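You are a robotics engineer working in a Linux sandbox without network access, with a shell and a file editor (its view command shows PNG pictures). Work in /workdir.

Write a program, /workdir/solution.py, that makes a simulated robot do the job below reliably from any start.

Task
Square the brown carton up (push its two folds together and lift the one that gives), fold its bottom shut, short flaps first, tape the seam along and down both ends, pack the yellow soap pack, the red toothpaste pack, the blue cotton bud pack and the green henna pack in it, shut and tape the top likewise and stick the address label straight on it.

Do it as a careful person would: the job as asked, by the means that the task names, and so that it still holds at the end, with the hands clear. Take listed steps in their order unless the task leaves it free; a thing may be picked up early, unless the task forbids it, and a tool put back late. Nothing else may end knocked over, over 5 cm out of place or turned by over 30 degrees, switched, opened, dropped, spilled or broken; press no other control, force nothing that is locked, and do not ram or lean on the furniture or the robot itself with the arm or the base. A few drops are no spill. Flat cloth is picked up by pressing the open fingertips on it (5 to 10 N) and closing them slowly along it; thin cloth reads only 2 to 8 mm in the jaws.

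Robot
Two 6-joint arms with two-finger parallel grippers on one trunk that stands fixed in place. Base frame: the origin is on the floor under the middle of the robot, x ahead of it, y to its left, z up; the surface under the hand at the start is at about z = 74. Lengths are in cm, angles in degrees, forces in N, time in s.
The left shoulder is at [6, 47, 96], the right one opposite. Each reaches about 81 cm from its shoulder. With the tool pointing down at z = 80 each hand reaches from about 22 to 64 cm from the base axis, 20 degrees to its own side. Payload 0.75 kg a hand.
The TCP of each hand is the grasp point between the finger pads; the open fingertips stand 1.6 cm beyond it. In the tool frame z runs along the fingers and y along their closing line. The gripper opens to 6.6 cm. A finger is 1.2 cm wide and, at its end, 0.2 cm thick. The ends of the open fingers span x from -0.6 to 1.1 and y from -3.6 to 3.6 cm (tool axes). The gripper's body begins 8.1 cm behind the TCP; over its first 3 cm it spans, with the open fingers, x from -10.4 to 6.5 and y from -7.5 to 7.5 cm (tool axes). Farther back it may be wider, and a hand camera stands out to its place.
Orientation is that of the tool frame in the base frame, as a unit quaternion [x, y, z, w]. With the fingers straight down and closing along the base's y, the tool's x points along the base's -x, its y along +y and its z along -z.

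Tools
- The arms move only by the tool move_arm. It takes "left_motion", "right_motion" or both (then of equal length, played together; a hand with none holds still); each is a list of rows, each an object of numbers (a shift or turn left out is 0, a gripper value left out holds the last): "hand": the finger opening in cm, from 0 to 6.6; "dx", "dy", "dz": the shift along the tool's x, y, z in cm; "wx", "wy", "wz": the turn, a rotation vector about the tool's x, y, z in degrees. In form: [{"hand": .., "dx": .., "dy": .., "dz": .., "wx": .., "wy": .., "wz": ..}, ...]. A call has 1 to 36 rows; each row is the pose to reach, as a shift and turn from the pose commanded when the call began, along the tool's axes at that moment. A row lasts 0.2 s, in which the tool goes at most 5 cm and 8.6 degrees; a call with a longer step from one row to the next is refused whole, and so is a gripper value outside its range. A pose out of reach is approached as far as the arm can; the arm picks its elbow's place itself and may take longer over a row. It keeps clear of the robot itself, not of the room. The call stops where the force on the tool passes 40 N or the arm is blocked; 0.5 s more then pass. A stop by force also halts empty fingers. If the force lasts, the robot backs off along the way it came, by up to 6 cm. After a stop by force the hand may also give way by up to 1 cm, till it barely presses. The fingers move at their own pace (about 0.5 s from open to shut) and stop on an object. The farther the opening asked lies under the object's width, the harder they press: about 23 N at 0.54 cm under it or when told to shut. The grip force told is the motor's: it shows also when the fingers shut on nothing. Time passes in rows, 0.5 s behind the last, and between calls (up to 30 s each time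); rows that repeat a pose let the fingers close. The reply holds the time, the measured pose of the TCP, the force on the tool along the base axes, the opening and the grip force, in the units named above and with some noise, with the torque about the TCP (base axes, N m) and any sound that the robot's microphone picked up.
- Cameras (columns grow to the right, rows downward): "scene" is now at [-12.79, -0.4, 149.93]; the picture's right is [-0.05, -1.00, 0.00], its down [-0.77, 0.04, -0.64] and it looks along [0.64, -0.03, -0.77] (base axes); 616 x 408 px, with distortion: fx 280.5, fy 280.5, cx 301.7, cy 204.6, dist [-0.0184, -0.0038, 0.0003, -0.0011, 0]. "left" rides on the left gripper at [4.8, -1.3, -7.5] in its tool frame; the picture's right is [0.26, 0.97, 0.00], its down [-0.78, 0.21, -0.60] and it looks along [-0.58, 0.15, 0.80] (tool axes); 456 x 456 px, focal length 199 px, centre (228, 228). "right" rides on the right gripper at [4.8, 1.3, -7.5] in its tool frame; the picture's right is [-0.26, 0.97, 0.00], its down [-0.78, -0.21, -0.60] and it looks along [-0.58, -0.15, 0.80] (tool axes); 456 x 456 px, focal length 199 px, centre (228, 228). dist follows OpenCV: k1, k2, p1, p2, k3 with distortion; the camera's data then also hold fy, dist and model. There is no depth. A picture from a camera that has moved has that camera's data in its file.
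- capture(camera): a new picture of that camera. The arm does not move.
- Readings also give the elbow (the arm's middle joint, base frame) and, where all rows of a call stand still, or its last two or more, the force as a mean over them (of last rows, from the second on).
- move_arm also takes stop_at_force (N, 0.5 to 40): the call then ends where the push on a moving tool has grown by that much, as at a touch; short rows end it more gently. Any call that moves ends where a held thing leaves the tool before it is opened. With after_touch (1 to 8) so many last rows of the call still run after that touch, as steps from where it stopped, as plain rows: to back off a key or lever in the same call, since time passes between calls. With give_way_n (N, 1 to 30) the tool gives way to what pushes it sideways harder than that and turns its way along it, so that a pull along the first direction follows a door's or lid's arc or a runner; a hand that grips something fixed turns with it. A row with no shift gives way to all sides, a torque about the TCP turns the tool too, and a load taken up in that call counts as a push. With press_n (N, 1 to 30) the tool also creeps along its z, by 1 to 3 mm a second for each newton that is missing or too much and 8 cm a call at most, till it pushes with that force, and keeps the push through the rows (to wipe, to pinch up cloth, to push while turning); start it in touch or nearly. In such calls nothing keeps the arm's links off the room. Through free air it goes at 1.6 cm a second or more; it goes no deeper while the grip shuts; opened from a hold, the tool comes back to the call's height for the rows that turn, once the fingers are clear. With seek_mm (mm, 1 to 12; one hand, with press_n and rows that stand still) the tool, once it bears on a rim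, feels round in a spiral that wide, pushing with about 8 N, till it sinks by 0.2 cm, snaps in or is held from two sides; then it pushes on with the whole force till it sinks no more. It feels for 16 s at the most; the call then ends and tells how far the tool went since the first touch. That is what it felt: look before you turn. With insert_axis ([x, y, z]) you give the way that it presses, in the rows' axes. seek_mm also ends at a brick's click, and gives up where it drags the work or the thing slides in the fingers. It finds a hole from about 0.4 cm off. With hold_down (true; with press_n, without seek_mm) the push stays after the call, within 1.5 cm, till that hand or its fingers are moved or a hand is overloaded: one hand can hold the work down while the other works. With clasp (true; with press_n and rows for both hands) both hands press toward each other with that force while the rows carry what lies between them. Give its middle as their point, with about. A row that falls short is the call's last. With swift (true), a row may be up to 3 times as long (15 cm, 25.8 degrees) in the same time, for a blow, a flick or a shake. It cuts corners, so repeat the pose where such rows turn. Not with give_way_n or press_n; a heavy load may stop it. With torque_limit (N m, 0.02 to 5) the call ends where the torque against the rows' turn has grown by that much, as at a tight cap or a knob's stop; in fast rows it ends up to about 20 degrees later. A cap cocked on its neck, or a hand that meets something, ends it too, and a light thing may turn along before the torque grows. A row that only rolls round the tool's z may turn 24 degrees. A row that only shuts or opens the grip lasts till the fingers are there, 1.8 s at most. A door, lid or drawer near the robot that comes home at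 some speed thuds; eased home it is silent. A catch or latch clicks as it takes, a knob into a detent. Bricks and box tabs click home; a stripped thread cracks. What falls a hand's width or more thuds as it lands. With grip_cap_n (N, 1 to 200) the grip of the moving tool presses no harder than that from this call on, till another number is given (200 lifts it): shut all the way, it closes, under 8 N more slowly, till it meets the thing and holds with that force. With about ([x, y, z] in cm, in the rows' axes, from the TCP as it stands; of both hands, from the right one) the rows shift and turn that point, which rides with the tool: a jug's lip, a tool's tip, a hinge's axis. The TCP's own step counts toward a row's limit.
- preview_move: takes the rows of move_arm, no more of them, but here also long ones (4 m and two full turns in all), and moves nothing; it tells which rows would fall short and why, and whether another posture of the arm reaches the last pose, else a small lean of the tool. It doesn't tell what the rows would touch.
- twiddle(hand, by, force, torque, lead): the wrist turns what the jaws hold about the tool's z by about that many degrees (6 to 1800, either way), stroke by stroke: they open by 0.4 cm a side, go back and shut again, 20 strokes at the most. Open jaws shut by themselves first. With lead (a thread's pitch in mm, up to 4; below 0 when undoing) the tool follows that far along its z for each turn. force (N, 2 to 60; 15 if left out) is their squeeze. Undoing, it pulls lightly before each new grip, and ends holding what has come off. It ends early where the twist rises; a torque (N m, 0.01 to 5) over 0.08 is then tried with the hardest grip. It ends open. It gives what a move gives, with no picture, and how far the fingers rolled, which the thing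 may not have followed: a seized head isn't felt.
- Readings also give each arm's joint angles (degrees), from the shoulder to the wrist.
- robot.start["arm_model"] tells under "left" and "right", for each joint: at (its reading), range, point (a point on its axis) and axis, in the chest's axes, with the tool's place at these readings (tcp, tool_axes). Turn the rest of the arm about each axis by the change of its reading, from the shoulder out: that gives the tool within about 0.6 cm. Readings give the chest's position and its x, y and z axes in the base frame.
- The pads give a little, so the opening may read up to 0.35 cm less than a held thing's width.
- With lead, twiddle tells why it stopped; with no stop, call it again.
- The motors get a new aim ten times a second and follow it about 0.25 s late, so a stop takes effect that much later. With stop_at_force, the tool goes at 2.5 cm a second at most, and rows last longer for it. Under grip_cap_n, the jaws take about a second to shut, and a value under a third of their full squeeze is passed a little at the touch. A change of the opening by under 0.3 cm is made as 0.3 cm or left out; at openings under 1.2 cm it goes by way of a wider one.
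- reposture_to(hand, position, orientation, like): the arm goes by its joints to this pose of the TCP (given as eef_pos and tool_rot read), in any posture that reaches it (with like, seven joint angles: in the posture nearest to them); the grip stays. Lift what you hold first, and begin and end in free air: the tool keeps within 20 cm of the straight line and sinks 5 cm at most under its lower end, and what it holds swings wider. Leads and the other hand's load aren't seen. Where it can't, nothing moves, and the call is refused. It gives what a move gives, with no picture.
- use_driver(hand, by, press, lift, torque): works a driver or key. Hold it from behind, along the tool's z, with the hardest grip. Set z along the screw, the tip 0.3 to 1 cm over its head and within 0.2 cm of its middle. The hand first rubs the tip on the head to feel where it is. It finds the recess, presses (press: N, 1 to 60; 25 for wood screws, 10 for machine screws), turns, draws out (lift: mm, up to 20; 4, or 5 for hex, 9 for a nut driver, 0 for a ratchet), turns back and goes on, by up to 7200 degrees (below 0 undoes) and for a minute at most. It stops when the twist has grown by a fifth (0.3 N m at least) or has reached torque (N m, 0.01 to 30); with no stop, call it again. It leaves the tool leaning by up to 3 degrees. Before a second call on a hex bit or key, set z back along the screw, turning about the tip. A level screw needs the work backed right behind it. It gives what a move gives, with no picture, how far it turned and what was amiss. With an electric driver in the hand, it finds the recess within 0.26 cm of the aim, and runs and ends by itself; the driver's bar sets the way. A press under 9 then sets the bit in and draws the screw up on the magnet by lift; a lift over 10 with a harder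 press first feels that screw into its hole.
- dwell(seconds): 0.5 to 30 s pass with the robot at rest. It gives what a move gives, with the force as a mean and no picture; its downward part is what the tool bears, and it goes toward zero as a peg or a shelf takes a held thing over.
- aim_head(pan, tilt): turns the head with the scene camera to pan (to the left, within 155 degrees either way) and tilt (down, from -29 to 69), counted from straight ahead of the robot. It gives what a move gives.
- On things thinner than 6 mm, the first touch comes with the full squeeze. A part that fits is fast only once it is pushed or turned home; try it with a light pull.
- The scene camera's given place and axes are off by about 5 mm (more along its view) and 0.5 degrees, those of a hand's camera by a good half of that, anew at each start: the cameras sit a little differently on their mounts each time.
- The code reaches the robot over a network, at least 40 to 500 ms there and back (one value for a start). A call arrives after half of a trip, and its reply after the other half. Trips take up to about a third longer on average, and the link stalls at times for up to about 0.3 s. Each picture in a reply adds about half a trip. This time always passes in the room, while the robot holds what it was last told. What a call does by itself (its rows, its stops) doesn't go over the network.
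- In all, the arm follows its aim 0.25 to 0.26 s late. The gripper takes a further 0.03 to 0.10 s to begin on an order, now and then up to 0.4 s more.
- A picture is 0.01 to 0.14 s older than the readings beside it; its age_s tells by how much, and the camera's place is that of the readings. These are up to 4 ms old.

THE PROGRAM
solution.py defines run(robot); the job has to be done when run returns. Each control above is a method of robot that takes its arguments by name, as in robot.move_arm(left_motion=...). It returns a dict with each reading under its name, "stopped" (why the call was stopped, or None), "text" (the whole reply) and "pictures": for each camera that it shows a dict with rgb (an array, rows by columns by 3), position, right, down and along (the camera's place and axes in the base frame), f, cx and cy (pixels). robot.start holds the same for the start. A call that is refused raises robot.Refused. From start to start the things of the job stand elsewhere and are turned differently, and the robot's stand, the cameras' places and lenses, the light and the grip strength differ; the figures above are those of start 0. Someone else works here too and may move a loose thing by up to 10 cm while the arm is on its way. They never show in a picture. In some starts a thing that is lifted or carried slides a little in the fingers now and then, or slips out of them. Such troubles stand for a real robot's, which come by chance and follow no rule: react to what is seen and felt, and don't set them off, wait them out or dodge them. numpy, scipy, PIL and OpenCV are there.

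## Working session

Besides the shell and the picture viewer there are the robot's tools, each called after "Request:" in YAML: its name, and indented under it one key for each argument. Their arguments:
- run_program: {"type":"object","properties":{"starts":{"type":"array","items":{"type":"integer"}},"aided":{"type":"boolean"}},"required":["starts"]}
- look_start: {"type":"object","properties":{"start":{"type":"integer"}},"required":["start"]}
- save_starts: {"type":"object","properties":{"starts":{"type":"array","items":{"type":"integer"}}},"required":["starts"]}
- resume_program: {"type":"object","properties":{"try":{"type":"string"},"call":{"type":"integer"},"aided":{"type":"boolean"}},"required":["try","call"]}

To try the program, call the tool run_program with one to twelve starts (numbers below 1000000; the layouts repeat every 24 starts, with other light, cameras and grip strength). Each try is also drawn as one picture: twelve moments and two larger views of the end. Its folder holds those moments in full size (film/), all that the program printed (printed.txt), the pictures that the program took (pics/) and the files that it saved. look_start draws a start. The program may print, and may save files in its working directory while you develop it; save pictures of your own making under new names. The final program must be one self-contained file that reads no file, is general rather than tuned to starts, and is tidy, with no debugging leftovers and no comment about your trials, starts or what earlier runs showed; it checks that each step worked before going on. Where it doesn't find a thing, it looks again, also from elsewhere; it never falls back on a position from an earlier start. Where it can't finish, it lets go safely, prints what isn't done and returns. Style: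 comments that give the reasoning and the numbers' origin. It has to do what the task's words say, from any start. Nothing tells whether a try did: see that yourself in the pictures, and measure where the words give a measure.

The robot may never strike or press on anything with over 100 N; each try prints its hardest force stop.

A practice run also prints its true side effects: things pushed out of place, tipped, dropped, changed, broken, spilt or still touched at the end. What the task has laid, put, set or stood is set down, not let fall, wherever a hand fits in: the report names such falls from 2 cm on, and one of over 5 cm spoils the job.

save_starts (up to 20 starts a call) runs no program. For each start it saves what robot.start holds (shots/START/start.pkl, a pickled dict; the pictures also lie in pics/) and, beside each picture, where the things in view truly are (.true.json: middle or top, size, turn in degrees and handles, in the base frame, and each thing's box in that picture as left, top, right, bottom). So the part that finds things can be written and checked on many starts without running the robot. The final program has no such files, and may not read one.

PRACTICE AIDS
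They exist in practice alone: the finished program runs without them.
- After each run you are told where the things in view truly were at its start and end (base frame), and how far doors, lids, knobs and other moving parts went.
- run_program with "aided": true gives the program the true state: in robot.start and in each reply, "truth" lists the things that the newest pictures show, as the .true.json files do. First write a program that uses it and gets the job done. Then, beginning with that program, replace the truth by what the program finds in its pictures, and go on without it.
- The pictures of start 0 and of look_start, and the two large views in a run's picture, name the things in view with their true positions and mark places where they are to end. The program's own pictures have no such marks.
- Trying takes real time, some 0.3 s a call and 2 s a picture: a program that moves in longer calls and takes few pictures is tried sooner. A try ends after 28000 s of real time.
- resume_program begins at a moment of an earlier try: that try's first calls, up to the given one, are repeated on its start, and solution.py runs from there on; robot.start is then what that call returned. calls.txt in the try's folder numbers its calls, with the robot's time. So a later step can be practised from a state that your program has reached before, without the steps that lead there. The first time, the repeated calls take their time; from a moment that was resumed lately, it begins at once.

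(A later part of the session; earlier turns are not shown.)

```bash
cd /workdir && sed -n 955,1165p solution.py
```

```text
def gun_axes(along, pitch):
    """The gun's axes when it is drawn toward that azimuth, its handle raised by pitch ahead of the roller."""
    d = heading(along)
    x, y = -cos(pitch) * d - sin(pitch) * UP, -sin(pitch) * d + cos(pitch) * UP
    return np.column_stack([x, y, np.cross(x, y)])


class Job:
    def __init__(self, robot):
        self.robot = robot
        self.arms = Arms(robot)
        self.eyes = Eyes(self.arms)
        self.box = self.gun_home = self.pack_home = None
        self.turned = None                  # how the carton would stand if a turn under way came to its end

    # ------------------------------------------------------------ moving

    def touch(self, side, point, R, force=NO_FORCE, grip=None, at=TIP):
        """The command that puts a point of the hand there and lets it push with that force. The force
        readings are mostly friction, but the joints are springs, so a force is a known lead of the command."""
        q = posture(side, point - R @ at, R, near=self.arms.joints(side), margin=-10)
        J = jacobian(side, q)
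        torque = (J[:3].T @ force + J[3:].T @ np.cross(R @ at, force)) / 100
        return (*arm_chain(side, q + np.degrees(torque / STIFFNESS))[:2], grip)

    def where(self, side, at=TIP):
        p, R = self.arms.pose(side)
        return p + R @ at

    def go(self, **how):
        why = self.arms.go(**how)
        if why:
            raise Trouble(why)

    def travel(self, **how):
        why = self.arms.travel(**how)
        if why:
            raise Trouble(why)

    def shifted(self, side, by, grip=None):
        return self.arms.cmd[side][0] + by, self.arms.cmd[side][1], grip

    def off(self, side, *moves, grip=None):
        """Waypoints that ease a pressing hand back to where it is, and move it on from there."""
        p, R = self.arms.pose(side)
        return [(p + by, R, grip) for by in (0, *moves)]

    def settle(self, side, within=0.15):
        """Brings a free hand the last millimetres to where it is meant to be."""
        for _ in range(2):
            if np.linalg.norm(self.arms.pose(side)[0] - self.arms.cmd[side][0]) > within:
                self.arms.trim(side)
                self.go(step=1, **{side: self.arms.cmd[side]})

    def jaws(self, side, opening, rows=3):
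        self.go(step=1, hold=rows - 1, **{side: (*self.arms.cmd[side], opening)})

    def park(self, *sides):
        self.travel(**{side: PARK[side] for side in sides or SIDE})

    def look(self, expected=None, *loose):
        """Finds the carton, as expected or as it was before. loose: the flaps that may have moved."""
        expected = expected or self.box
        others = [box for box in (self.box, self.turned) if box and box.stance != expected.stance]
        self.box, self.turned = self.eyes.carton(expected, loose, *others), None
        return self.box

    def point_camera(self, side, point, toward, dip, roll, distance):
        """Turns a hand's camera on a point. The angles are those of the left hand, and mirrored for the right."""
        R = aim(SIDE[side] * toward, dip, SIDE[side] * roll)
        origin, axes = self.eyes.mount[side]
        # The point goes a little above the picture's middle, since the fingers hide its lower half.
        self.travel(**{side: (point - R @ (origin + distance * axes @ unit([0, -0.15, 1])), R, 6.6)})
        self.arms.wait(0.5)

    def find(self, side, what, finder):
        """Looks for a thing with the scene camera and, if need be, from above with the hand on that side."""
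        found = finder("scene")
        for ahead, aside in ((6, 42), (12, 32)):
            if not found:
                # Aimed at the table's front, the picture's free half shows all that lies behind.
                self.point_camera(side, vec(self.eyes.edge + ahead, aside * SIDE[side], TABLE), -40, 58, 180, 36)
                found = finder(side)
                self.park(side)
                found = found or finder("scene")
        if not found:
            raise Trouble(f"the {what} is not to be seen")
        return found

    def approach(self, side, what, finder, hand):
        """Brings a hand over a thing, guided by its own camera, and gives the thing's place.
        hand(place, height) is the hand's pose that high over it."""
        for _ in range(4):
            place = self.find(side, what, finder)
            self.travel(**{side: hand(place, 11)})
            place = finder(side, place)
            if place:
                self.go(**{side: [hand(place, 11), hand(place, 4)]})
                place = finder(side, place)
            if place:
                self.go(step=1.5, **{side: hand(place, 3)})
                self.settle(side)
                return place
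            self.go(**{side: self.shifted(side, 6 * UP)})
            self.park(side)
        raise Trouble(f"the {what} is not to be found from close by")

    def confirm(self):
        """Someone may have moved the carton while the hands were on their way."""
        if not self.eyes.still_there(self.box):
            raise Trouble("the carton has been moved")

    def attempts(self, what, done, step, tries=3):
        """Repeats step(number of the attempt) until the picture after it shows it done."""
        for attempt in range(tries):
            if done():
                return
            try:
                step(attempt)
            except Trouble as trouble:
                print(f"{what}: {trouble}")
                self.withdraw()
                self.look(self.box, *(() if self.box.stance == LYING else range(4)))
        if not done():
            raise Trouble(f"{what} did not work")

    def withdraw(self):
        for _ in range(3):
            try:
                return self.clear_hands()
            except Trouble as trouble:
                print(f"withdrawing: {trouble}")
        raise Trouble("the hands can't get clear")

    def clear_hands(self):
        """Lets go of the carton, puts back what a hand holds, and parks the hands."""
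        gun = self.arms.loaded and not self.pack_home and self.arms.opening("right") > 1.5
        pack = self.pack_home and self.arms.opening("left") > 2.5
        self.arms.loaded = bool(gun or pack)
        if gun:
            # The left hand keeps its hold on the carton until the tape has parted.
            at = self.where("right", self.roller) - self.box.top
            out = math.copysign(2.5, at @ self.box.u) * self.box.u * (at[2] < 1)
            self.arms.go(step=1, right=self.off("right", out, out + max(9 - at[2], 0) * UP))
        # Both hands ease off together, or the other would shoot the carton away.
        self.arms.go(step=0.7, **{side: self.arms.pose(side) for side in SIDE})
        if pack:
            self.put_pack_back()
        for side in ["left"] if gun else SIDE:
            p, R = self.arms.pose(side)
            if p[2] < 101:
                # Walls and the gun's handle are pinched with the jaws level. Other jaws stay as they are,
                # for a finger that opens toward the flat carton would hook it.
                if 0.3 < self.arms.opening(side) < 3 and abs(R[2, 1]) < 0.3:
                    self.arms.go(step=1, hold=2, **{side: (p, R, 3)})
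                back = p - 4 * R[:, 2] + 2 * UP
                self.arms.go(**{side: [(back, R), (vec(back[0], back[1] + 4 * SIDE[side], max(back[2], 101)), R)]})
            self.arms.travel(**{side: PARK[side]})
        if gun:
            self.put_gun_back()
        self.pack_home = None

    # ------------------------------------------------------------ the steps

    def calibrate(self):
        """Each hand's camera looks at the flat carton from five sides."""
        box = self.box = self.eyes.flat_carton()
        shots = [self.eyes.shot("scene")]
        for side in SIDE:
            for viewpoint in VIEWPOINTS:
                with suppress(OutOfReach):
                    self.point_camera(side, box.corners().mean((0, 1)), *viewpoint)
                    shots.append(self.eyes.shot(side))
            self.park(side)
        self.confirm()
        # Shadows and the fingers spoil about a sixth of the outline.
        if self.eyes.calibrate(shots, box.but(corner=2)) < 0.7:
            raise Trouble("the cameras don't agree on where the carton is")

    def survey(self):
        # The head is turned a little for each new try, and then stays as it is.
        for pan, tilt in ((0, 48), (8, 52), (-8, 44)):
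            try:
                self.arms.call(self.robot.aim_head, pan=pan, tilt=tilt)
                self.park()
                self.calibrate()
                edge = self.eyes.table_edge()
                break
            except Trouble as trouble:
                print(f"finding the carton: {trouble}")
        else:
            raise Trouble("the carton can't be found")
        packs = [self.find("left", name, partial(self.eyes.pack, name)) for name in PACKS]
        packs_side = min((centre + block(0, *size) @ turn(UP, yaw).T)[:, 1].min() for centre, yaw, size in packs)
        # The hands press on the carton 7.5 cm from its middle, and that point must lie over the table.
        # Nearer than 39 cm, the hand cameras would meet the robot's own platform.
        x = max(39.0, edge + 7.5)
        far = x - 39
        # The left hand needs 7.5 cm between its fold and the packs; the gun's board leaves no more on the right.
        self.flat_place = Carton(LYING, max(34.0, edge + 7), min(packs_side - 18.5, 6), -90, corner=2)
        self.stand_place = Carton(INVERTED, x, -5, -90)
        # The gun reaches both end walls only with the carton to the right, its far end turned right too.
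        self.tape_place = dict(x=x, y=-11 - 0.2 * far, yaw=-32 - 0.8 * far)
        # The left hand reaches down into the carton only if it stands near the middle.
        self.pack_place = dict(x=x, y=-2.5 + 0.75 * far, yaw=-20)
        # The right wrist bends far enough to lay the label only if the seam points straight ahead.
        self.label_place = dict(x=42.5, y=-8, yaw=0)
        self.box = self.eyes.flat_carton()

    def square_up(self):
```

```bash
cd /workdir && sed -n 1630,1869p solution.py; sed -n 318,400p solution.py
```

```text
        self.follow_gun(down)
        self.tape_near_wall()
        # The tape parts at the blade once the gun has drawn some 8 cm of it free.
        self.arms.go(step=1, right=[roller(14, -4, 40), roller(17, -3, 58)])

    def tape(self):
        def step(attempt):
            self.shut()
            self.shift_to(self.tape_place)
            # Bottom up, the carton stands on two flaps, which sway from about 20 N on.
            press = 17 if self.box.stance == INVERTED else 22
            self.hold_flaps(press)
            self.take_gun()
            self.lay_strip(press)
            self.arms.go(step=2, right=self.roller_at(17, 8, 60))
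            self.go(step=2, left=self.off("left", 3 * UP, 7 * UP + 8 * self.box.n))
            self.park("left")
            self.put_gun_back()
            self.look()

        def slide_gun_home(attempt):
            self.lay_gun_ready()
            self.gun_home = None
        # A slip of the gun before the strip is laid costs a try; after a later one, it only has to be slid home.
        self.attempts("taping", lambda: self.eyes.taped(self.box), step, tries=7)
        self.attempts("putting the tape gun back", lambda: not self.gun_home, slide_gun_home)

    # ------------------------------------------------------------ filling

    def turn_over(self):
        """Clasps the long walls and turns the carton end over end: the right hand rolls, the left is the pivot."""
        def step(attempt):
            start, goal = self.box, Carton(UPRIGHT, **self.pack_place)

            def hands(k, force, gap=0.0, lift=0.0):
                box = start.between(goal, k)
                rolled = turn(box.n, 180 * (k - 1))
                clear = max((RIM_LONG + FLAP) * cos(180 * k), -(RIM_LONG + CARD) * cos(180 * k)) + 11.35 * sin(180 * k)
                c = vec(box.x, box.y, TABLE + clear + lift) + rolled @ UP
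                return dict(left=self.touch("left", c + (8.25 + gap) * box.n, aim(box.yaw - 64, 32), -force * box.n, 0),
                            right=self.touch("right", c - (8.25 + gap) * box.n, turn(box.n, 10) @ rolled @ aim(box.yaw + 90, 28 * (2 * k - 1)),
                                             force * box.n, 6.6))
            way = together([hands(k, 10, lift=3.5) for k in np.linspace(0, 1, 16)] + [hands(1, 10, lift=2)])
            self.travel(then=way, **hands(0, 0, 3.5, 8))
            self.confirm()
            self.go(**hands(0, 0, 2.5))
            self.go(step=1, **hands(0, 10))
            self.turned = goal
            # The clasp creeps under the carton's weight, so the turn is done in 4 s.
            self.go(step=4, swing=14, options=dict(swift=True), **way)
            self.go(step=0.7, **hands(1, 10))
            self.go(step=1, **hands(1, 0, 3))
            self.go(**hands(1, 0, 5, 14))
            self.park()
            self.look(goal)
        self.attempts("turning the carton over", lambda: self.box.stance == UPRIGHT, step)

    def spread_long_flaps(self):
        """Bends both long flaps outward, since the hand is as wide as the carton."""
        def step(attempt):
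            box = self.box

            def hands(angle, radius, gap, push=0.0):
                poses = {}
                for side, which in OWN_FLAP.items():
                    point, normal = box.on_flap(which, angle or np.clip(box.flaps[which], 0, 25), radius)
                    force = push * crease_torque(-angle, 0) / radius
                    R = aim(box.yaw - 90 * SIDE[side], 68, 90)
                    if side == "left":
                        R = turn(box.n, -15) @ R
                    poses[side] = self.touch(side, point - (CARD + gap) * normal, R, force * normal, 0)
                return poses
            way = together([hands(*how) for how in ((0, 5, 2.8), (0, 5, 1.5, 1), (-30, 5, 0.5, 0.7), (-55, 5, 0, 0.7), (-95, 5, 0, 0.7))])
            self.travel(then=way, **hands(0, 11, 3))
            self.confirm()
            self.go(step=1, **way)
            self.go(step=1.5, **together([hands(-70, 6, 1), hands(-50, 8, 2), hands(-15, 13, 1)]))
            self.park()
            self.look(box.but(flaps=(0, 0, -48, -48)), LEFT, RIGHT)
        self.attempts("spreading the flaps", lambda: max(self.box.flaps[2:]) < -30, step)

    def take_pack(self, name):
        def hand(place, height):
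            centre, yaw, size = place
            grip = centre + (size[2] / 2 - 0.5) * UP
            return grip + height * UP, within_reach("left", [grip + 16 * UP], aim(yaw, 82), heading(yaw + 90), most=20), 6.6

        for _ in range(3):
            place = self.approach("left", name, partial(self.eyes.pack, name), hand)
            self.go(step=1, left=hand(place, 0))
            self.jaws("left", 0, 4)
            # A pack that has fallen may lie on its side.
            if min(abs(self.arms.opening("left") - across) for across in place[2][1:]) < 0.5:
                self.arms.loaded, self.pack_home = True, self.arms.cmd["left"]
                self.go(left=self.shifted("left", 16.5 * UP))
                return place
            self.jaws("left", 6.6)
            self.go(left=hand(place, 12))
            self.park("left")
        raise Trouble(f"the {name} can't be gripped")

    def put_pack_back(self):
        p, R = self.pack_home
        self.go(left=[self.shifted("left", (96 - self.arms.cmd["left"][0][2]) * UP), (p + 17 * UP, R), (p + 3 * UP, R)])
        self.arms.go(step=1, left=(p, R))
        self.arms.loaded, self.pack_home = False, None
        self.jaws("left", 6.6)
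        self.go(left=(p + 12 * UP, R))

    def pack(self, name, aside, floor):
        """Two packs side by side and two on top of them, all lengthwise and toward the near end, so that
        the far flap can swing down past them."""
        def step(attempt):
            self.shift_to(self.pack_place)
            self.spread_long_flaps()
            if attempt:
                # The pack may have slipped out of the fingers over the carton.
                R = aim(self.box.yaw, 82)
                self.travel(left=(level(self.box.centre + 22 * self.box.n) + 98 * UP, R, 6))
                self.go(left=(level(self.box.centre - 3 * self.box.u) + 96 * UP, R))
                if look_inside():
                    return
            _, yaw, (_, _, height) = self.take_pack(name)
            box, width = self.look(), self.arms.opening("left")
            # The hand leans toward the carton's middle, so that the outer finger's knuckle clears the wall.
            R = turn(box.u, math.copysign(10, aside)) @ turn(UP, box.yaw - yaw) @ self.arms.cmd["left"][1]
            place = box.centre - 2.3 * box.u + aside * box.n + (floor + height - 0.5 - RIM_SHORT) * UP
            above = lambda z: (place - (z - place[2]) * vec(*(R[:2, 2] * 0.3), -1), R)
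            # In between the short flaps, which reach as high as the hand can carry the pack.
            self.go(left=[(level(box.centre - box.u + 14 * box.n) + 95.5 * UP, R), above(94)])
            self.confirm()
            self.go(step=1.5, left=above(88))
            self.settle("left")
            self.go(step=1, left=(place, R))
            self.arms.loaded, self.pack_home = False, None
            self.jaws("left", width + 0.8)
            self.go(step=2, left=above(95))
            look_inside()

        def look_inside():
            nonlocal packed
            packed = self.eyes.packed(name, self.box, TABLE + floor + 3)
            self.go(left=self.shifted("left", vec(0, 22, 3)))
            self.park("left")
            return packed
        packed = False
        self.attempts(f"packing the {name}", lambda: packed, step, tries=5)

    def fill(self):
        for name, aside, floor in zip(PACKS, (2.7, -3.0, 2.9, -3.0), (0.1, 0.1, 3.3, 3.3)):
            self.pack(name, aside, floor)
        self.look()

    # ------------------------------------------------------------ the label

    def take_label(self):
        """Pinches the end that overhangs the feeder, and peels the label off upward."""
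        def hand(before, height, grip):
            point = centre - before * heading(yaw) + height * UP
            # Close to the shoulder, the wrist clears the robot's body only if the hand is steeper.
            return self.touch("right", point, aim(yaw, np.clip(20 + 2.4 * (39.5 - point[0]), 20, 44), 90), grip=grip)

        centre, yaw = self.find("right", "label", self.eyes.label)
        self.arms.repost("right", arm_postures("right", *hand(8, 9, 6.6)[:2])[0][1])
        self.go(hold=2, right=hand(8, 8, 6.6))
        # The hand's camera tells the place better, the scene camera the direction.
        close = self.eyes.label("right", (centre, yaw))
        if not close or math.dist(close[0], centre) > 2.2:
            raise Trouble("the label is not where it was seen")
        centre = close[0]
        self.go(right=hand(8, 0, 3))
        self.settle("right")
        self.go(step=1, right=hand(4, 0, 3))
        self.jaws("right", 0, 4)
        self.go(step=0.7, right=[hand(4 + back, up, 0) for back, up in ((1, 2), (2.5, 5), (3, 9))])

    def label(self):
        """Lays the label along the seam on the right flap. It hangs from the fingers at 30 degrees, so its
        far end touches first, and the left hand holds that end while the right one lets go."""
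        def step(attempt):
            nonlocal held
            on_the_way = vec(42, -35, 98), aim(0, 20, 90)
            if held:
                self.arms.repost("right", arm_postures("right", *on_the_way)[0][1])
            else:
                self.shift_to(self.label_place)
                self.take_label()
            box, held = self.box, True
            place = box.top - 3.1 * box.n - 3.6 * box.u
            hand = lambda up: self.touch("right", place + up * (UP + 0.13 * box.u), aim(box.yaw, 14, 90))
            self.go(step=2, right=[on_the_way, hand(9)])
            self.confirm()
            held = self.eyes.held_label(self.where("right"), box)
            if not held:
                raise Trouble("the label is not in the hand")
            self.go(step=0.7, right=hand(0.7))
            dab = lambda along, aside, lift, force=0: self.touch("left", box.top + along * box.u + aside * box.n + lift * UP,
                                                                 aim(box.yaw - 60, 45), -force * UP, 0)
            self.travel(left=dab(4.5, -2.3, 6))
            self.go(step=1, left=dab(4.5, -2.3, 0, 6))
            self.jaws("right", 1)
            held = False
            # The label's glue holds the lower finger until it has drawn back by 4 cm.
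            self.go(step=0.7, right=[self.shifted("right", -4.5 * box.u), self.shifted("right", -7 * box.u + 5 * UP)])
            self.go(right=[self.shifted("right", 10 * UP), self.shifted("right", 10 * UP + vec(12, -28, 0))])
            self.go(step=1, left=dab(4.5, -2.3, 3))
            for along in (2, -1, -4):
                self.go(step=1.5, left=[dab(along, -3.2, 2.5), dab(along, -3.2, 0, 5), dab(along, -3.2, 2.5)])
            self.go(left=self.shifted("left", 8 * UP))
            self.park("left")
            self.confirm()
        held = False
        self.attempts("sticking the label on", lambda: self.eyes.label_on(self.box), step)
        if abs(self.eyes.label_on(self.box)[1] - self.box.yaw) > 7:
            raise Trouble("the label is not straight")

    def steps(self):
        return [("finding the carton", self.survey),
                ("squaring the carton up", self.square_up),
                ("standing it bottom up", self.stand_up),
                ("folding the bottom's short flaps", self.fold_bottom_short_flaps),
                ("shutting and taping the bottom", self.tape),
                ("turning it over", self.turn_over),
                ("packing", self.fill),
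                ("shutting and taping the top", self.tape),
                ("sticking the label on", self.label)]


def run(robot):
    job = Job(robot)
    steps = job.steps()
    for k, (_, step) in enumerate(steps):
        try:
            step()
        except Exception as error:      # whatever the cause, the hands must let go and get clear
            print(f"Giving up: {error}. Not done: {', '.join(what for what, _ in steps[k:])}.")
            with suppress(Trouble):
                job.withdraw()
            return
    print("The carton is packed, taped and labelled.")

TABLE = 74.0
CARD = 0.35                          # the card's thickness; the creases lie on its inner face
LENGTH, WIDTH = 22.0, 15.0           # inside
RIM_LONG, RIM_SHORT = 4.8, 4.42      # from the walls' middle to the creases of the long and short flaps
FLAP = 7.5
LYING, INVERTED, UPRIGHT = "lying", "bottom up", "upright"


class Carton:
    """Where the carton is and how it is folded. u runs along its long walls, n to the left of that.
    corner: the angle between its walls. flaps: the upper near, far, left and right flap, in degrees
    inward from straight up. Lying, x and y are the middle of the wall on the table."""

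    def __init__(self, stance, x, y, yaw, corner=90.0, flaps=(0, 0, 0, 0)):
        self.stance, self.x, self.y, self.yaw, self.corner, self.flaps = stance, x, y, yaw, corner, tuple(flaps)
        self.u, self.n = heading(yaw), heading(yaw + 90)
        if stance == LYING:
            self.rise = self.u * cos(corner) + UP * sin(corner)
            self.centre = vec(x, y, TABLE + CARD) + WIDTH / 2 * self.rise
        else:
            self.centre = vec(x, y, TABLE + RIM_LONG + (FLAP if stance == INVERTED else 0.25))
        self.top = self.centre + (RIM_LONG + CARD) * UP

    def but(self, **changes):
        fields = dict(stance=self.stance, x=self.x, y=self.y, yaw=self.yaw, corner=self.corner, flaps=self.flaps)
        return Carton(**{**fields, **changes})

    def between(self, other, k):
        return self.but(**{f: getattr(self, f) + k * (getattr(other, f) - getattr(self, f)) for f in ("x", "y", "yaw")})

    def near(self, other, cm, degrees):
        return math.hypot(self.x - other.x, self.y - other.y) < cm and abs(self.yaw - other.yaw) < degrees

    def on_flap(self, which, angle, radius):
        """A point on the outer face of an upper flap at that angle, and the face's normal."""
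        inward = (self.u, -self.u, -self.n, self.n)[which]
        half, rim = (LENGTH / 2, RIM_SHORT) if which in (NEAR, FAR) else (WIDTH / 2, RIM_LONG)
        normal = UP * sin(angle) - inward * cos(angle)
        along = UP * cos(angle) + inward * sin(angle)
        return self.centre - half * inward + rim * UP + radius * along + CARD * normal, normal

    def panels(self):
        """The middle plane of each wall and its upper and lower flap, as rows of (corner, edge, edge)."""
        if self.stance == LYING:
            across, up = self.rise, -self.n
            outward = (self.rise @ self.u * UP - self.rise[2] * self.u, UP)
        else:
            across, up = heading(self.yaw + self.corner), UP
            outward = (heading(self.yaw + self.corner + 90), self.n)
        lower = 90 if self.stance == UPRIGHT else 0
        walls = ((-LENGTH / 2 * self.u, across, WIDTH, outward[0], RIM_SHORT),
                 (LENGTH / 2 * self.u, across, WIDTH, -outward[0], RIM_SHORT),
                 (WIDTH / 2 * across, self.u, LENGTH, outward[1], RIM_LONG),
                 (-WIDTH / 2 * across, self.u, LENGTH, -outward[1], RIM_LONG))
        rows = []
        for (middle, run, span, out, rim), upper in zip(walls, self.flaps):
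            middle = self.centre + middle
            # The walls reach 0.1 cm past the creases, and the slots take 0.37 cm off each side of a flap.
            rows.append((middle - (span / 2 + 0.1) * run - rim * up + CARD / 2 * out, (span + 0.2) * run, 2 * rim * up))
            for way, angle in ((up, upper), (-up, lower)):
                corner = middle - (span / 2 - 0.37) * run + rim * way + CARD / 2 * (out * cos(angle) + way * sin(angle))
                rows.append((corner, (span - 0.74) * run, FLAP * (way * cos(angle) - out * sin(angle))))
        return np.array(rows)

    def corners(self):
        panels = self.panels()
        return panels[:, None, 0] + np.array([(0, 0), (1, 0), (1, 1), (0, 1)]) @ panels[:, 1:]


NEAR, FAR, LEFT, RIGHT = range(4)


# ---------------------------------------------------------------- the other things

BOARD = TABLE + 0.8                  # the packs and the tape gun lie on boards
# Length, width, height and colour.
PACKS = {"soap": (8.5, 5.2, 3.2, "yellow"), "toothpaste": (13.5, 3.8, 3.2, "red"),
         "cotton buds": (8.0, 5.0, 3.6, "blue"), "henna": (10.0, 5.0, 3.4, "green")}
LABEL, FEEDER = (11.4, 7.6), 82.3    # the label's size, and its height on the feeder


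def block(centre, *size):
```

```bash
cd /workdir && sed -n 1165,1630p solution.py; cat src/dev.py | head -150
```

```text
    def square_up(self):
        def step(attempt):
            if self.box.corner > 12:
                return self.overbend()
            if not self.box.near(self.flat_place, 1, 4):
                self.slide_flat()
            if self.box.corner <= 12 and self.box.near(self.flat_place, 1.5, 6):
                self.lift_fold(attempt)
        self.attempts("squaring the carton up", lambda: self.box.corner > 83, step, tries=9)

    def slide_flat(self):
        """Draws the flat carton to where the hands have room beside both its folds."""
        def hands(box, height, force, lead=NO_FORCE):
            middle = vec(box.x, box.y, TABLE) + WIDTH / 2 * box.u
            poses = {}
            for side, s in SIDE.items():
                point = middle - s * 12 * box.u + (1.1 - 0.05 * s + height) * UP
                R = aim(box.yaw + 90 - 90 * s, dips[side])
                poses[side] = self.touch(side, point, R, lead - force * UP, 5)
            return poses
        dips = {}
        for side, s in SIDE.items():
            point = vec(self.box.x, self.box.y, TABLE + 6) + (WIDTH / 2 - s * 12) * self.box.u
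            R = within_reach(side, [point], aim(self.box.yaw + 90 - 90 * s, 80), self.box.n, most=30)
            dips[side] = math.degrees(math.atan2(-R[2, 2], s * R[:, 2] @ self.box.u))
        start, goal = self.box, self.flat_place
        self.travel(**hands(start, 5, 0))
        self.confirm()
        self.go(step=0.7, **hands(start, 0, 4))
        # The drag on the table is about 1.5 N for each hand.
        lead = 1.5 * unit(level(goal.centre - start.centre))
        self.go(step=1, swing=3, **together([hands(start.between(goal, k), 0, 4, lead) for k in (0.5, 1)]))
        self.go(step=1.5, **{side: self.off(side, 9 * UP) for side in SIDE})
        self.park()
        self.look(goal)

    def lift_fold(self, attempt):
        """Pushes the two folds together and lifts the right one. The carton opens only if the push goes through
        its creases, to about 2 mm. The left jaws are ajar so that, with one fingertip on the table, the other
        is at that height. The right hand is set by its readings: its fingertip catches the crease between
        0.7 and 1 cm up, and stays about 0.1 cm above its aim."""
        box = self.box
        u = box.u
        left = lambda point, force=NO_FORCE: self.touch("left", point, aim(box.yaw, 63, -90), force, 0.5)
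        right = lambda point, force=NO_FORCE, dip=64: self.touch("right", point, aim(box.yaw + 180, dip, 90), force, 0)
        # The left fingers come down 0.8 cm clear of their fold, on its near part, where the arms are stiffer.
        stop = vec(box.x, box.y, TABLE + 0.2) - (LENGTH / 2 + 1.25) * u - 2.5 * box.n
        span, height = LENGTH + WIDTH + 0.7, TABLE + (0.76, 0.68, 0.88)[attempt % 3]
        facing = lambda gap: level(stop + (span + gap) * u) + height * UP
        self.travel(left=left(stop + 5 * UP), right=right(facing(1.7) + 5 * UP))
        self.confirm()
        self.go(step=0.7, left=left(stop + UP), right=right(facing(1.7) + 0.3 * UP))
        self.settle("left")
        self.go(step=0.3, left=left(stop, -6 * UP), right=right(facing(1.4)))
        stop, error = self.where("left"), 0
        for gap in (1.2, 1, 0.8, 0.4, 0.1):
            error += 0.8 * (self.where("right")[2] - height)
            self.go(step=0.3, right=right(facing(gap) - error * UP))
        fold, harder = facing(0) - error * UP, min(1.1 + 0.1 * attempt, 1.45)
        self.go(step=0.5, left=left(stop, 11 * harder * u - 6 * UP), right=right(fold, -11 * harder * u))
        stop, fold = self.where("left"), self.where("right")
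        # The push that the creases need falls fast as the carton opens.
        for angle, push, dip in ((6, 11, 64), (10, 10, 65), (16, 7, 67), (25, 4, 70), (40, 3, 70), (60, 2, 70), (74, 2, 70)):
            point = (fold + WIDTH * ((cos(angle) - 1) * u + (sin(angle) - sin(2)) * UP)
                     - 1.5 * np.clip((angle - 25) / 35, 0, 1) * UP)
            self.go(step=1, swing=5, left=left(stop, harder * push * u - 4 * UP),
                    right=right(point, -harder * push * u + (3 if angle < 45 else 1) * UP, dip))
            # By now the folds should have come 1.8 cm nearer to each other.
            if angle == 40 and math.dist(self.where("left"), self.where("right")) > math.dist(stop, fold) - 0.7:
                self.go(step=1, right=[right(fold + 5 * UP, -4 * u), right(fold, -4 * u)])
                raise Trouble("the carton came up flat")
        self.arms.wait(2)
        self.go(step=1, left=self.off("left"), right=self.shifted("right", 9 * u))
        self.go(step=2, left=self.off("left", -2 * u + 3 * UP, -4 * u + 14 * UP),
                right=[self.shifted("right", 2 * u + UP), self.shifted("right", 3 * u + 8 * UP)])
        self.park()
        self.look(box.but(corner=27))

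    def overbend(self):
        """The creases spring back by about 44 degrees, so the carton is bent on to their stop at 135.
        The raised fold rides between the open right fingers, and the left ones keep the carton from sliding."""
        box = self.box
        u = box.u
        foot = vec(box.x, box.y, TABLE + CARD) - LENGTH / 2 * u
        room = np.clip(foot[1] - 1.5, 0, 11)

        def fold(angle, shift):
            return (foot + (LENGTH + shift) * u + WIDTH * (cos(angle) * u + sin(angle) * UP)
                    + CARD * (UP + math.tan(math.radians(min(angle, 100) / 2)) * u))

        def stop(shift, dip, gap=0.0, height=0.7, force=0):
            return self.touch("left", foot + (shift - 0.6 - gap) * u + height * UP, aim(box.yaw, dip, -90), force * u, 0)

        def groove(angle, shift, dip, push, press):
            """With the jaws 4 cm open, the fold touches the upper finger and the wall the lower one's end.
            push turns the wall; press runs along it, and gives the carton its grip on the table."""
            wall, slope = cos(angle) * u + sin(angle) * UP, max(angle, dip)
            point = (fold(angle, shift) - 4 * cos(dip) / sin(slope) * (cos(slope) * u + sin(slope) * UP)
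                     + 2 * cos(dip) * UP - (2 * sin(dip) + 0.5) * u)
            force = push * (cos(angle) * UP - sin(angle) * u) + (angle < 70) * UP - press * (wall if angle < 125 else UP)
            return self.touch("right", point, aim(box.yaw + 180, dip, 90), force, 4)

        R = aim(box.yaw + 180, 55, 90)
        dip = np.interp(box.corner, (45, 90), (61, 45))
        beside = lambda depth: self.touch("right", fold(box.corner, 0) + depth * R[:, 2], R, grip=6)
        self.travel(then=dict(left=[stop(0, dip), stop(room, 52), stop(room, 45)]), left=stop(0, dip, 2, 12), right=beside(-8))
        self.confirm()
        self.go(step=1.5, left=[stop(0, dip, 1.2, 0.8), stop(0, dip)], right=[beside(-2), beside(2.5)])
        # The creases take about 5 N. The left hand stays until the wall leans on it, for the table's friction
        # holds the carton only from about 95 degrees on.
        for angle, share, left_dip, push, press in ((box.corner + 6, 0, dip, 2, 0), (45, 0.2, 61, 3, 0), (60, 0.5, 60, 4, 1),
                                                    (75, 0.8, 54, 4.5, 3), (90, 1, 45, 5, 8), (102, 1, 44, 5, 13)):
            if angle >= box.corner + 6:
                self.go(step=1, swing=5, left=stop(share * room, left_dip, force=push), right=groove(angle, share * room, 55, push, press))
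        self.arms.wait(2)
        before = self.where("right")
        self.go(step=1, left=self.off("left", -2 * u + UP, -3 * u + 4.5 * UP, -12 * u + 16 * UP))
        if np.linalg.norm(self.where("right") - before) > 1.2:
            raise Trouble("the carton slid away")
        for angle, dip, push, press in ((110, 55, 4, 11), (122, 60, 3, 6), (139, 70, 2, 2), (115, 60, 1, 0), (90, 55, 0, 0)):
            self.go(step=1, swing=5, hold=25 * (angle > 135), right=groove(angle, room, dip, push, press))
        self.go(step=1.5, right=self.shifted("right", 8 * u + 6 * UP))
        self.park()
        self.look(box.but(x=box.x + room * u[0], y=box.y + room * u[1], corner=91))

    def stand_up(self):
        """Clasps the end walls and turns the carton bottom up: the two left fingers turn it, and it pivots
        on the closed right ones."""
        def step(attempt):
            start, goal = self.box, self.stand_place.but(corner=self.box.corner)

            def hands(k, force, gap=0.0, lift=0.0):
                yaw = start.yaw + k * (goal.yaw - start.yaw)
                u = heading(yaw)
                v, n = (turn(u, -90 * k) @ w for w in (heading(yaw + 90), UP))
                c = start.centre + k * (goal.centre - start.centre)
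                c[2] = TABLE + (WIDTH / 2 + CARD) * cos(90 * k) + (RIM_LONG + FLAP) * sin(90 * k) + lift
                turning = np.column_stack([v, n, u]) @ turn([0, 1, 0], 20 * k)
                return dict(left=self.touch("left", c - (11.8 + gap) * u + 2 * n, turning, force * u, 6.6),
                            right=self.touch("right", c + (11.8 + gap) * u + 2 * n, aim(yaw + 180, 30), -force * u, 0))
            # The clasp creeps about 2 cm under the carton's weight, hence the 4 cm of lift.
            way = together([hands(k, 8, lift=4) for k in np.linspace(0, 1, 10)])
            self.travel(then=way, **hands(0, 0, 3, 9))
            self.confirm()
            self.go(**hands(0, 0, 2.2))
            self.go(step=1, **hands(0, 8))
            self.turned = goal
            self.go(step=1.5, swing=5, **way)
            self.go(step=0.7, **hands(1, 8))
            self.go(step=1, **hands(1, 0, 3))
            self.go(**hands(1, 0, 8, 10))
            self.park()
            self.look(goal)
        self.attempts("standing the carton up", lambda: self.box.stance == INVERTED, step)

    def straddle(self, box, side, out, height, grip, lean=0):
        """A hand pointing down over an end wall, one finger inside it and one outside. It stands left of
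        the middle, so that its camera fits between the long flaps, and leans toward its own shoulder."""
        R = turn(box.u, -SIDE[side] * lean) @ frame_zy(-UP, -box.u)
        point = box.centre - SIDE[side] * (11.2 + out) * box.u + (RIM_SHORT + height) * UP + 2.4 * box.n
        return self.touch(side, point, R, grip=grip)

    # Out from the wall and up from its rim: the inner finger sweeps the flap in and then down.
    SWEEP = ((5.5, 5), (2, 4.6), (0, 3), (-0.3, 0.5), (0, -2.2))

    def fold_bottom_short_flaps(self):
        """Pinches each short flap toward its wall, and slides the carton to the taping place in that grip."""
        def step(attempt):
            start, goal, pinch = self.box, self.box.but(**self.tape_place), PINCH[attempt]
            hands = lambda k, *how: {side: self.straddle(start.between(goal, k), side, *how) for side in SIDE}
            way = together([hands(k, 0, -2.2, pinch) for k in np.linspace(0, 1, 8)])
            self.travel(then=way, **hands(0, 7, 9, 6.6))
            self.confirm()
            self.go(step=1, **together([hands(0, out, height, 6.6) for out, height in self.SWEEP]))
            self.go(hold=2, **hands(0, 0, -2.2, pinch))
            self.go(step=1, swing=4, hold=10, **way)
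            self.go(step=1.5, **together([hands(1, 0, -2.2, grip) for grip in (2, 4, 6)] + [hands(1, 0, 2.5, 6, 10)]))
            self.go(**hands(1, 1, 12, 6, 32))
            self.park()
            self.look(goal.but(flaps=(96, 96, 0, 0)), NEAR, FAR)
        self.attempts("folding the short flaps", lambda: min(self.box.flaps[:2]) > 80, step)

    def shift_to(self, place):
        """Slides the carton to that place, clasped by its long walls. The right hand is open, and its two
        fingers set the carton's direction."""
        def step(attempt):
            start, goal = self.box, self.box.but(**place)
            overhang = FLAP * sin(max(0, -min(start.flaps[2:])))
            # Low, to pass under flaps that are spread; else steep, so that the hand camera clears the gun.
            height, dips = (1.3, (28, 38)) if overhang > 2 else (0 if start.stance == INVERTED else 2.3, (40, 30, 58))

            def hands(k, force, gap=0.0, lift=0.0):
                box = start.between(goal, k)
                middle, out = box.centre + (height + lift) * UP, (8.25 + gap) * box.n
                return dict(left=self.touch("left", middle + out, aim(box.yaw - 60, min(dip, 33)), -force * box.n, 0),
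                            right=self.touch("right", middle - out, aim(box.yaw + 90, dip), force * box.n, 6.6))
            for dip in (*dips, dips[0]):
                way = together([hands(k, 8) for k in np.linspace(0, 1, 7)])
                if ease("right", way["right"] + [hands(k, 0, 3.5, 8)["right"] for k in (1, 0)]) > 10:
                    break
            self.travel(then=way, **hands(0, 0, 3.5 + overhang, 11 + 4 * (start.stance == INVERTED)))
            self.confirm()
            self.go(**together([hands(0, 0, 3 + overhang), hands(0, 0, 2.5)]))
            self.go(step=1, **hands(0, 8))
            self.go(step=1.5, swing=4, **way)
            self.go(step=1, **hands(1, 0, 3))
            self.go(**together([hands(1, 0, 3 + overhang, 1), hands(1, 0, 3.5 + overhang, 12)]))
            self.park()
            self.look(goal)
        self.attempts("moving the carton", lambda: self.box.near(self.box.but(**place), 2.5, 6), step)

    def on_long_flap(self, side, angle, push=1.0, gap=0.0):
        """Closed fingers near the edge of the long flap on the hand's own side, with that share of the
        push that the crease needs."""
        box = self.box
        rest = box.flaps[OWN_FLAP[side]]
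        angle = max(angle, rest)
        point, normal = box.on_flap(OWN_FLAP[side], angle, 5.8)
        if box.stance == UPRIGHT and side == "right":
            # In line with where the left hand holds the carton, or it would swing round that point.
            point = point - 4 * box.u
        R = aim(box.yaw - 90 * SIDE[side] + (25 if side == "left" else 5), np.interp(angle, (-50, 0, 90), (20, 30, 42)))
        # A fingertip is 1.7 cm wide, so its corner touches first.
        return self.touch(side, point + (gap + 0.85 * abs(R[:, 0] @ normal)) * normal, R,
                          -push * crease_torque(angle, rest) / 5.8 * normal, 0)

    def fold_long_flaps(self, *sides):
        """Comes at the flaps from the side, under them if they are spread, and keeps them pressed flat.
        The carton slides more easily than a flap folds, so one alone needs the other hand pressing it down."""
        near = {side: self.on_long_flap(side, -90, 0, 1.2) for side in sides}
        back = lambda out, up: {side: (p + out * SIDE[side] * self.box.n + up * UP, R, 0) for side, (p, R, _) in near.items()}
        first = min(self.box.flaps[OWN_FLAP[side]] for side in sides)
        way = together([{side: self.on_long_flap(side, angle, push) for side in sides}
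                        for angle, push in ((first, 1), (-35, 1), (-18, 1), (0, 1), (15, 1), (30, 1), (50, 0.9), (70, 0.7), (90, 0.9))
< truncated lines 235-380 >
...lying(h, 0), lying(h, 11)]), height)

        box, (centre, yaw) = self.box, self.gun_home
        if self.where("right", self.roller)[1] > centre[1] + 8:
            # By way of the carton's top: the gun swings low on the direct way, and the elbow swings wide on a nearer one.
            self.travel(right=self.with_gun(box.top + 15 * UP - 3 * box.n + 3 * box.u, gun_axes(box.yaw + 180, 70)))
        self.travel(right=over_home(13))
        # Seen or not, it has to be set down.
        with suppress(Trouble):
            self.sight_gun()
        self.go(step=1.5, right=[over_home(11), over_home(3)])
        self.arms.go(step=0.7, right=over_home(-0.3))
        self.arms.loaded = False
        self.gun_home = None
        self.jaws("right", 5)
        self.go(right=self.shifted("right", 11 * UP))
        self.park("right")

    def roller_at(self, along, height, pitch, force=NO_FORCE):
        """along: from the middle of the carton's top toward the robot."""
        box = self.box
        return self.with_gun(box.top - along * box.u + height * UP + self.aside * box.n, gun_axes(box.yaw + 180, pitch), force)

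    def follow_gun(self, force):
        """The gun may pivot in the jaws, which takes the roller off the seam."""
        roller, _ = self.eyes.held_gun(self.roller, self.gun_in_hand) or (self.roller, None)
        across = self.gun_in_hand[:, 2]
        self.roller = self.roller + ((roller - self.roller - self.twist(self.arms.cmd["right"][1].T @ force)) @ across) * across

    def tape_far_wall(self):
        """The gun leans over the roller, so that the plate behind it clears the rim. The tape takes only
        in line with the seam, and is then heard unrolling."""
        u, roller = self.box.u, self.roller_at
        self.go(step=1.5, right=[roller(-15.5, 2, 94), roller(-15.5, 0, 100)])
        self.sight_gun()
        self.arms.trim("right")
        push = 5
        for self.aside in (0, 1.4, -1.4, 0):
            self.go(step=1.5, right=roller(-14.8, -5.8, 111))
            self.arms.heard = ""
            # The roller must not sink while it is pressed on, for the tape parts where its way turns round.
            self.go(step=0.7, hold=6, right=roller(-END, -4, 111, -push * u))
            self.go(step=0.5, right=roller(-END, 0.5, 109, -push * u))
            # Where the wall really is: the arm and the gun share the give like two springs in a row.
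            lead = END - (self.arms.cmd["right"][0] + self.arms.cmd["right"][1] @ self.roller - self.box.top) @ u
            gone = END - (self.where("right", self.roller) - self.box.top) @ u
            slid = np.clip(gone - 0.31 * push * (lead - gone) / (lead - 0.31 * push), -2, 2)
            self.box = self.box.but(x=self.box.x - slid * u[0], y=self.box.y - slid * u[1])
            if "rip" in self.arms.heard:
                return
            self.go(step=1, right=roller(-14.8, -0.5, 109))
        raise Trouble("the tape does not stick to the far wall")

    def tape_near_wall(self):
        """Pressed on within 1 cm of the rim, the roller would catch there, so it starts lower."""
        u, roller, first = self.box.u, self.roller_at, self.aside
        self.go(step=0.5, right=[roller(11.5, 1.5, 31, -3 * UP - u), roller(13.6, 2.2, 28)])
        self.sight_gun()
        for self.aside in (first, first + 1.4, first - 1.4):
            self.go(step=0.7, right=[roller(13.6, 0.3, 26), roller(13.4, -1.5, 25)])
            self.arms.heard = ""
            self.go(step=0.5, right=[roller(END, -2.2, 25, 6 * u), roller(END, -5.8, 25, 6 * u)])
            if "rip" in self.arms.heard:
                return
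            self.go(step=0.7, right=roller(13.8, -4, 25))
        raise Trouble("the tape does not stick to the near wall")

    def lay_strip(self, press):
        """One strip: up the far wall, along the seam and down the near wall. The left hand holds the flaps
        shut at the near end and, once the tape has passed the middle, from the side. Its fingers slip on
        card, so the carton stays put only by its friction on the table: 0.35 of the hand's press."""
        u, n, roller = self.box.u, self.box.n, self.roller_at
        side_hold = lambda aside, lift, force: self.touch("left", self.box.top + 3 * u + aside * n + (0.5 + lift) * UP,
                                                          aim(self.box.yaw - 46, 40), -force * UP, 0)
        self.aside, down = 0.0, -5 * UP - u
        way = [roller(-13, -5, 111), roller(0, 1, 80), roller(11, 1, 35), roller(13, -4, 25)]
        self.travel(then=dict(right=way), right=roller(-15.5, 6, 86))
        self.tape_far_wall()
        self.go(step=0.7, right=[roller(-END, 1.5, 106, -2 * u), roller(-12.4, 3, 102), roller(-10.3, 2.7, 96)])
        self.go(step=0.7, right=[roller(-9.5, 1.4, 92, -5 * UP), roller(1.5, 1.4, 80, down)])
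        self.go(step=2, left=self.off("left", 2.5 * UP, 3 * UP - 3 * u + 12 * n))
        self.travel(left=side_hold(9, 3, 0))
        self.go(step=1, left=[side_hold(5.2, 1.5, 0), side_hold(5.2, 0, press - 6)])
        self.follow_gun(down)
        self.go(step=0.8, right=[roller(6, 1.4, 60, down), roller(10, 1.5, 36, down)])
        self.go(step=1, left=[side_hold(5.2, 1, 0), side_hold(1.5, 1, 0), side_hold(1.5, 0, press)])
        self.follow_gun(down)

# ======== development only
import pickle, sys, zlib
np.set_printoptions(precision=1, suppress=True, linewidth=200)
def azimuth(v): return math.degrees(math.atan2(v[1], v[0]))
FULL={"soap":"yellow soap pack","toothpaste":"red toothpaste pack","cotton buds":"blue cotton bud pack","henna":"green henna pack"}
def fmt(b): return f"{b.stance[:3]} {b.x:.1f},{b.y:.1f} y{b.yaw:.0f} c{b.corner:.0f} f{'/'.join(f'{a:.0f}' for a in b.flaps)}"
def true_carton(truth,expected):
    T={t['name'][13:]:t for t in truth if t['name'].startswith('brown carton')}
    th=next(((180-T[n]['now'] if n[0]=='b' else T[n]['now']) for n in ('left wall','right wall','back wall') if n in T),None)
    seen=th is not None
    if not seen: th=expected.corner if expected.stance==LYING else 90
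    w=vec(cos(th),0,sin(th)); U=vec(1,0,0); V=vec(0,1,0); P=[];Q=[]
    for n,t in T.items():
        k=n.split()
        if k[-1:]!=['flap']: continue
        m={'left':-11*U,'right':11*U,'front':-7.5*w,'back':7.5*w}[k[0]]; e=(4.8 if k[0] in('front','back') else 4.42)*(1 if k[1]=='top' else -1)
        out={'left':vec(-sin(th),0,cos(th)),'right':vec(sin(th),0,-cos(th)),'front':vec(0,0,-1),'back':vec(0,0,1)}[k[0]]
        ax=np.cross(V*np.sign(e),-out); p=m+e*V+0.175*out
        P+=[p+5*ax,p-5*ax]; Q+=[vec(*t['pivot'])+5*vec(*t['axis']),vec(*t['pivot'])-5*vec(*t['axis'])]
    if '' in T and 'inside' in T:
        c=vec(*T['']['centre']); d=vec(*T['inside']['top'])-c; h=heading(T['']['yaw'])
        if len(P)>=4:
            M=Rot.align_vectors(np.array(Q)-np.mean(Q,0),np.array(P)-np.mean(P,0))[0].as_matrix(); h=h*np.sign(h@M[:,0])
        elif np.cross(h,d)[2]*0+(np.cross(UP,h)@d if d[2]<6 else -np.cross(UP,h)@d)*(1 if d[2]>0 else -1)<0: h=-h
        m=-7.5*w-vec(0,0,.175); P+=[m,m+vec(0,-4.2,7.65)]; Q+=[c,c+d]
        if len(P)<6: P+=[m+8*U,m-8*U]; Q+=[c+8*h,c-8*h]
    if len(P)<4:
        if 'back wall' in T and 'left wall' in T and th<5:
            a,b_=vec(*T['left wall']['centre']),vec(*T['back wall']['centre']); u=unit(level(b_-a)); m=a+3.5*u
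            b=Carton(LYING,m[0],m[1],azimuth(u),th); b.tilt=0; b.unseen=''; return b
        return None
    P=np.array(P);Q=np.array(Q); R=Rot.align_vectors(Q-Q.mean(0),P-P.mean(0))[0].as_matrix(); c=Q.mean(0)-R@P.mean(0)
    u,v,n=R.T
    if abs(v[2])<0.5:
        m=c-7.5*R@w; b=Carton(LYING,m[0],m[1],azimuth(u),th); b.tilt=math.degrees(math.acos(min(1,n[2]))); b.unseen='' if seen else 'c'; return b
    s=1 if wrap(azimuth(u)-expected.yaw)**2<90**2 else -1
    end='top' if v[2]>0 else 'bottom'; L=np.cross(UP,s*u)@n>0
    order=(('left','right') if s>0 else ('right','left'))+(('back','front') if L else ('front','back'))
    fl=[T[f'{o} {end} flap']['now'] if f'{o} {end} flap' in T else e for o,e in zip(order,expected.flaps)]
    a=R@w; k=(azimuth(a)-azimuth(s*u))%180
    b=Carton(UPRIGHT if v[2]>0 else INVERTED,c[0],c[1],expected.yaw+wrap(azimuth(s*u)-expected.yaw),k,fl); b.tilt=math.degrees(math.acos(min(1,abs(v[2])))); b.z=c[2]
    b.unseen=('' if seen else 'c')+''.join(str(i) for i,o in enumerate(order) if f'{o} {end} flap' not in T)
    return b
def true_gun(g,R):
    c=vec(*g['centre']); h=vec(*g['handles'][0])
    G=Rot.align_vectors([unit(c-h),-R[:,1]],[unit([9.4,1.7,0]),[0,1,0]],weights=[100,1])[0].as_matrix()
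    return c+G@ROLLER,G
def ang(r): return ' '.join(f"{''.join(w[0] for w in t['name'].split()[2:])}{t['now']:.0f}" for t in sorted(r.get('truth',[]),key=lambda t:t['name']) if 'now' in t and (abs(t['now'])>1) and t['name'].split()[2:] not in (['back','wall'],['right','wall']))
def rel(job,side):
    b=true_carton(job.arms.last['truth'],job.box); d=job.where(side)-b.centre
    return vec(d@b.u,d@b.n,d[2]-4.8),job.arms.pose(side)[0]-job.arms.cmd[side][0]
class Spy(Eyes):
    def T(s): return {t['name']:t for t in s.arms.robot.truth}
    def off(s,n,r,k=0):
        t=s.T().get(n)
        if r is None: print(f'   {n}: NONE')
        elif t and (np.linalg.norm(r[0]-t['centre'])>1.6 or abs(wrap(r[1]-t['yaw']-k,180))>s.tol or VERB): print(f"   {n[:9]} off {r[0]-t['centre']} {wrap(r[1]-t['yaw']-k,180):.0f}")
        return r
    tol=4
    def calibrate(s,shots,box):
        f=Eyes0.calibrate(s,shots,box); print(f'cal {f:.2f}',end=' '); return f
    def carton(s,expected,*a):
        b=Eyes0.carton(s,expected,*a); t=true_carton(s.T().values(),b) if s.T() else None; o=''
        if t: 
            d=np.r_[b.x-t.x,b.y-t.y]; bad=t.stance!=b.stance or np.abs(d).max()>1.2 or abs(b.yaw-t.yaw)>2.5 or abs(b.corner-t.corner)>4 or (b.stance!=LYING and np.abs(np.minimum(b.flaps,92)-np.minimum(t.flaps,92)).max()>12) or t.tilt>2.5
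            o=f' TRUE {fmt(t)} t{t.tilt:.0f}' if bad else f' {d}'
        if not QUIET or 'TRUE' in o: print('  ',fmt(b)+o)
        return b
    def still_there(s,box):
        r=Eyes0.still_there(s,box); t=true_carton(s.T().values(),box) if s.T() else None
        if t and r!=t.near(box,1.5,4): print('   still_there',r,'TRUE',fmt(t))
        return r
    def pack(s,name,cam,near=None): s.tol=4 if near else 16; return s.off(FULL[name],Eyes0.pack(s,name,cam,near))
    def gun(s,cam,near=None): s.tol=3; return s.off('red tape gun',Eyes0.gun(s,cam,near))
    def label(s,cam,near=None): s.tol=3; return s.off('address label',Eyes0.label(s,cam,near),90)
    def taped(s,box):
        r=Eyes0.taped(s,box)
        if min(box.flaps[2:])>80:
            v=s.latest; w=np.array([box.top-(LENGTH/2+CARD)*box.u-d*UP for d in np.arange(0.5,7,.5)])
            print('tail',''.join('#' if a>.5 else '.' for a in sample(v.evidence(tape=1,yellow=1),v.pixels(w[:,None]+np.arange(-1,1.1,.5)[:,None]*box.n)).mean(1)),int(r),end=' ')
        return r
    def label_on(s,box):
        r=Eyes0.label_on(s,box)
        if r and not hasattr(s,'told'): s.told=1; print('label',np.round([(r[0]-box.top)@box.u,(r[0]-box.top)@box.n,r[1]-box.yaw],1))
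        return r
    def held_gun(s,*a):
        r=Eyes0.held_gun(s,*a)
        if r is None: print('   gun not in hand')
        elif VERB: print('   roller',r[0])
        return r
Eyes0=Eyes; Eyes=Spy
class Log:
    def __init__(s,robot): s.r=robot; s.start=robot.start; s.Refused=robot.Refused; s.log=[]; s.job=None; s.memo=None; s.truth=[]
    def __getattr__(s,n):
        f=getattr(s.r,n)
        def g(**k):
            before=dict(s.job.arms.cmd) if s.job else None
            r=f(**k); s.truth=r.get('truth',[])
            e={a:b for a,b in r.items() if a not in('pictures','text')}
            fr=sys._getframe(1); st=[]
            while fr: st.append((fr.f_code.co_name,fr.f_lineno)); fr=fr.f_back
            e.update(bias=dict(s.job.arms.bias) if s.job else None,offset=dict(s.job.arms.offset) if s.job else None,error=getattr(s.job.eyes,'error',None) if s.job else None,white=dict(getattr(s.job.eyes,'white',{})) if s.job else None,call=n,args=k,cmd0=before,memo=s.memo,stack=st[:9]); s.memo=None
            if n=='capture':
                e['pic']=dict(r['pictures'][k['camera']]); e['cmd0']=before
                if not FAKE: e['pic']['rgb']=cv2.imencode('.png',e['pic']['rgb'])[1].tobytes()
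                fr=sys._getframe(1)
                while fr:
                    if 'expected' in fr.f_locals and fr.f_locals['expected'] is not None: b=fr.f_locals['expected']; e['expected']=(b.stance,b.x,b.y,b.yaw,b.corner,b.flaps); break
                    fr=fr.f_back
            if r.get('heard') and VERB: print(f"{BASE+len(s.log)+1}:"+''.join(w.strip()[0] for w in str(r['heard']).split(',')),end=' ')
            s.log.append(e)
            return r
        return g
QUIET=True; FAKE=False; VERB=False; BASE=0; FIRST=0; LAST=99; STATE=None
def enc(v):
    if isinstance(v,Carton): return ('C',v.stance,float(v.x),float(v.y),float(v.yaw),float(v.corner),tuple(map(float,v.flaps)))
    if isinstance(v,np.ndarray): return ('B',v.shape,zlib.compress(np.packbits(v).tobytes())) if v.dtype==bool else ('A',v.tolist())
    if isinstance(v,dict): return ('D',{k:enc(x) for k,x in v.items()})
    if isinstance(v,(tuple,list)): return ('T',[enc(x) for x in v])
    return ('V',v.item() if isinstance(v,np.generic) else v)
def dec(v):
    if v[0]=='B': return np.unpackbits(np.frombuffer(zlib.decompress(v[2]),np.uint8))[:v[1][0]*v[1][1]].reshape(v[1])>0
    return Carton(*v[1:]) if v[0]=='C' else np.array(v[1]) if v[0]=='A' else {k:dec(x) for k,x in v[1].items()} if v[0]=='D' else tuple(dec(x) for x in v[1]) if v[0]=='T' else v[1]
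def run(robot):
    L=Log(robot)
    if STATE: Eyes.__init__=lambda s,arms: setattr(s,'arms',arms)
    job=Job(L); L.job=job
    if STATE:
        S=dec(STATE); job.arms.cmd=S.pop('cmd'); job.arms.sent=dict(job.arms.cmd); job.arms.__dict__.update(S.pop('arms',{})); job.eyes.__dict__.update(S.pop('eyes')); job.__dict__.update(S); open('base.txt','w').write(str(BASE))
    try:
        for i,(name,f) in enumerate(job.steps()):
            if i<FIRST: continue
            if i>FIRST or i==0:
                if i:
                    S={k:v for k,v in job.__dict__.items() if k not in('robot','arms','eyes')}; S['cmd']=job.arms.cmd; S['arms']={k:getattr(job.arms,k) for k in('sent','bias','drag','offset')}
                    S['eyes']={k:v for k,v in job.eyes.__dict__.items() if k not in ('arms','latest')}
                    L.memo=(i,enc(S)); job.arms.last=L.dwell(seconds=0.5)
            if i>LAST: break
            if STATE and i==FIRST: job.look()
            print(f"#{i}@{BASE+len(L.log)}",end=' ')
            f()
        print('DONE')
    except Trouble as t: print('FAILED',str(t)[:200])
    except Exception as t:
        import traceback; print(''.join(traceback.format_tb(t.__traceback__)[-2:]),repr(t)[:300])
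    finally:
        if not FAKE: pickle.dump(L.log,open('log.pkl','wb'))
```

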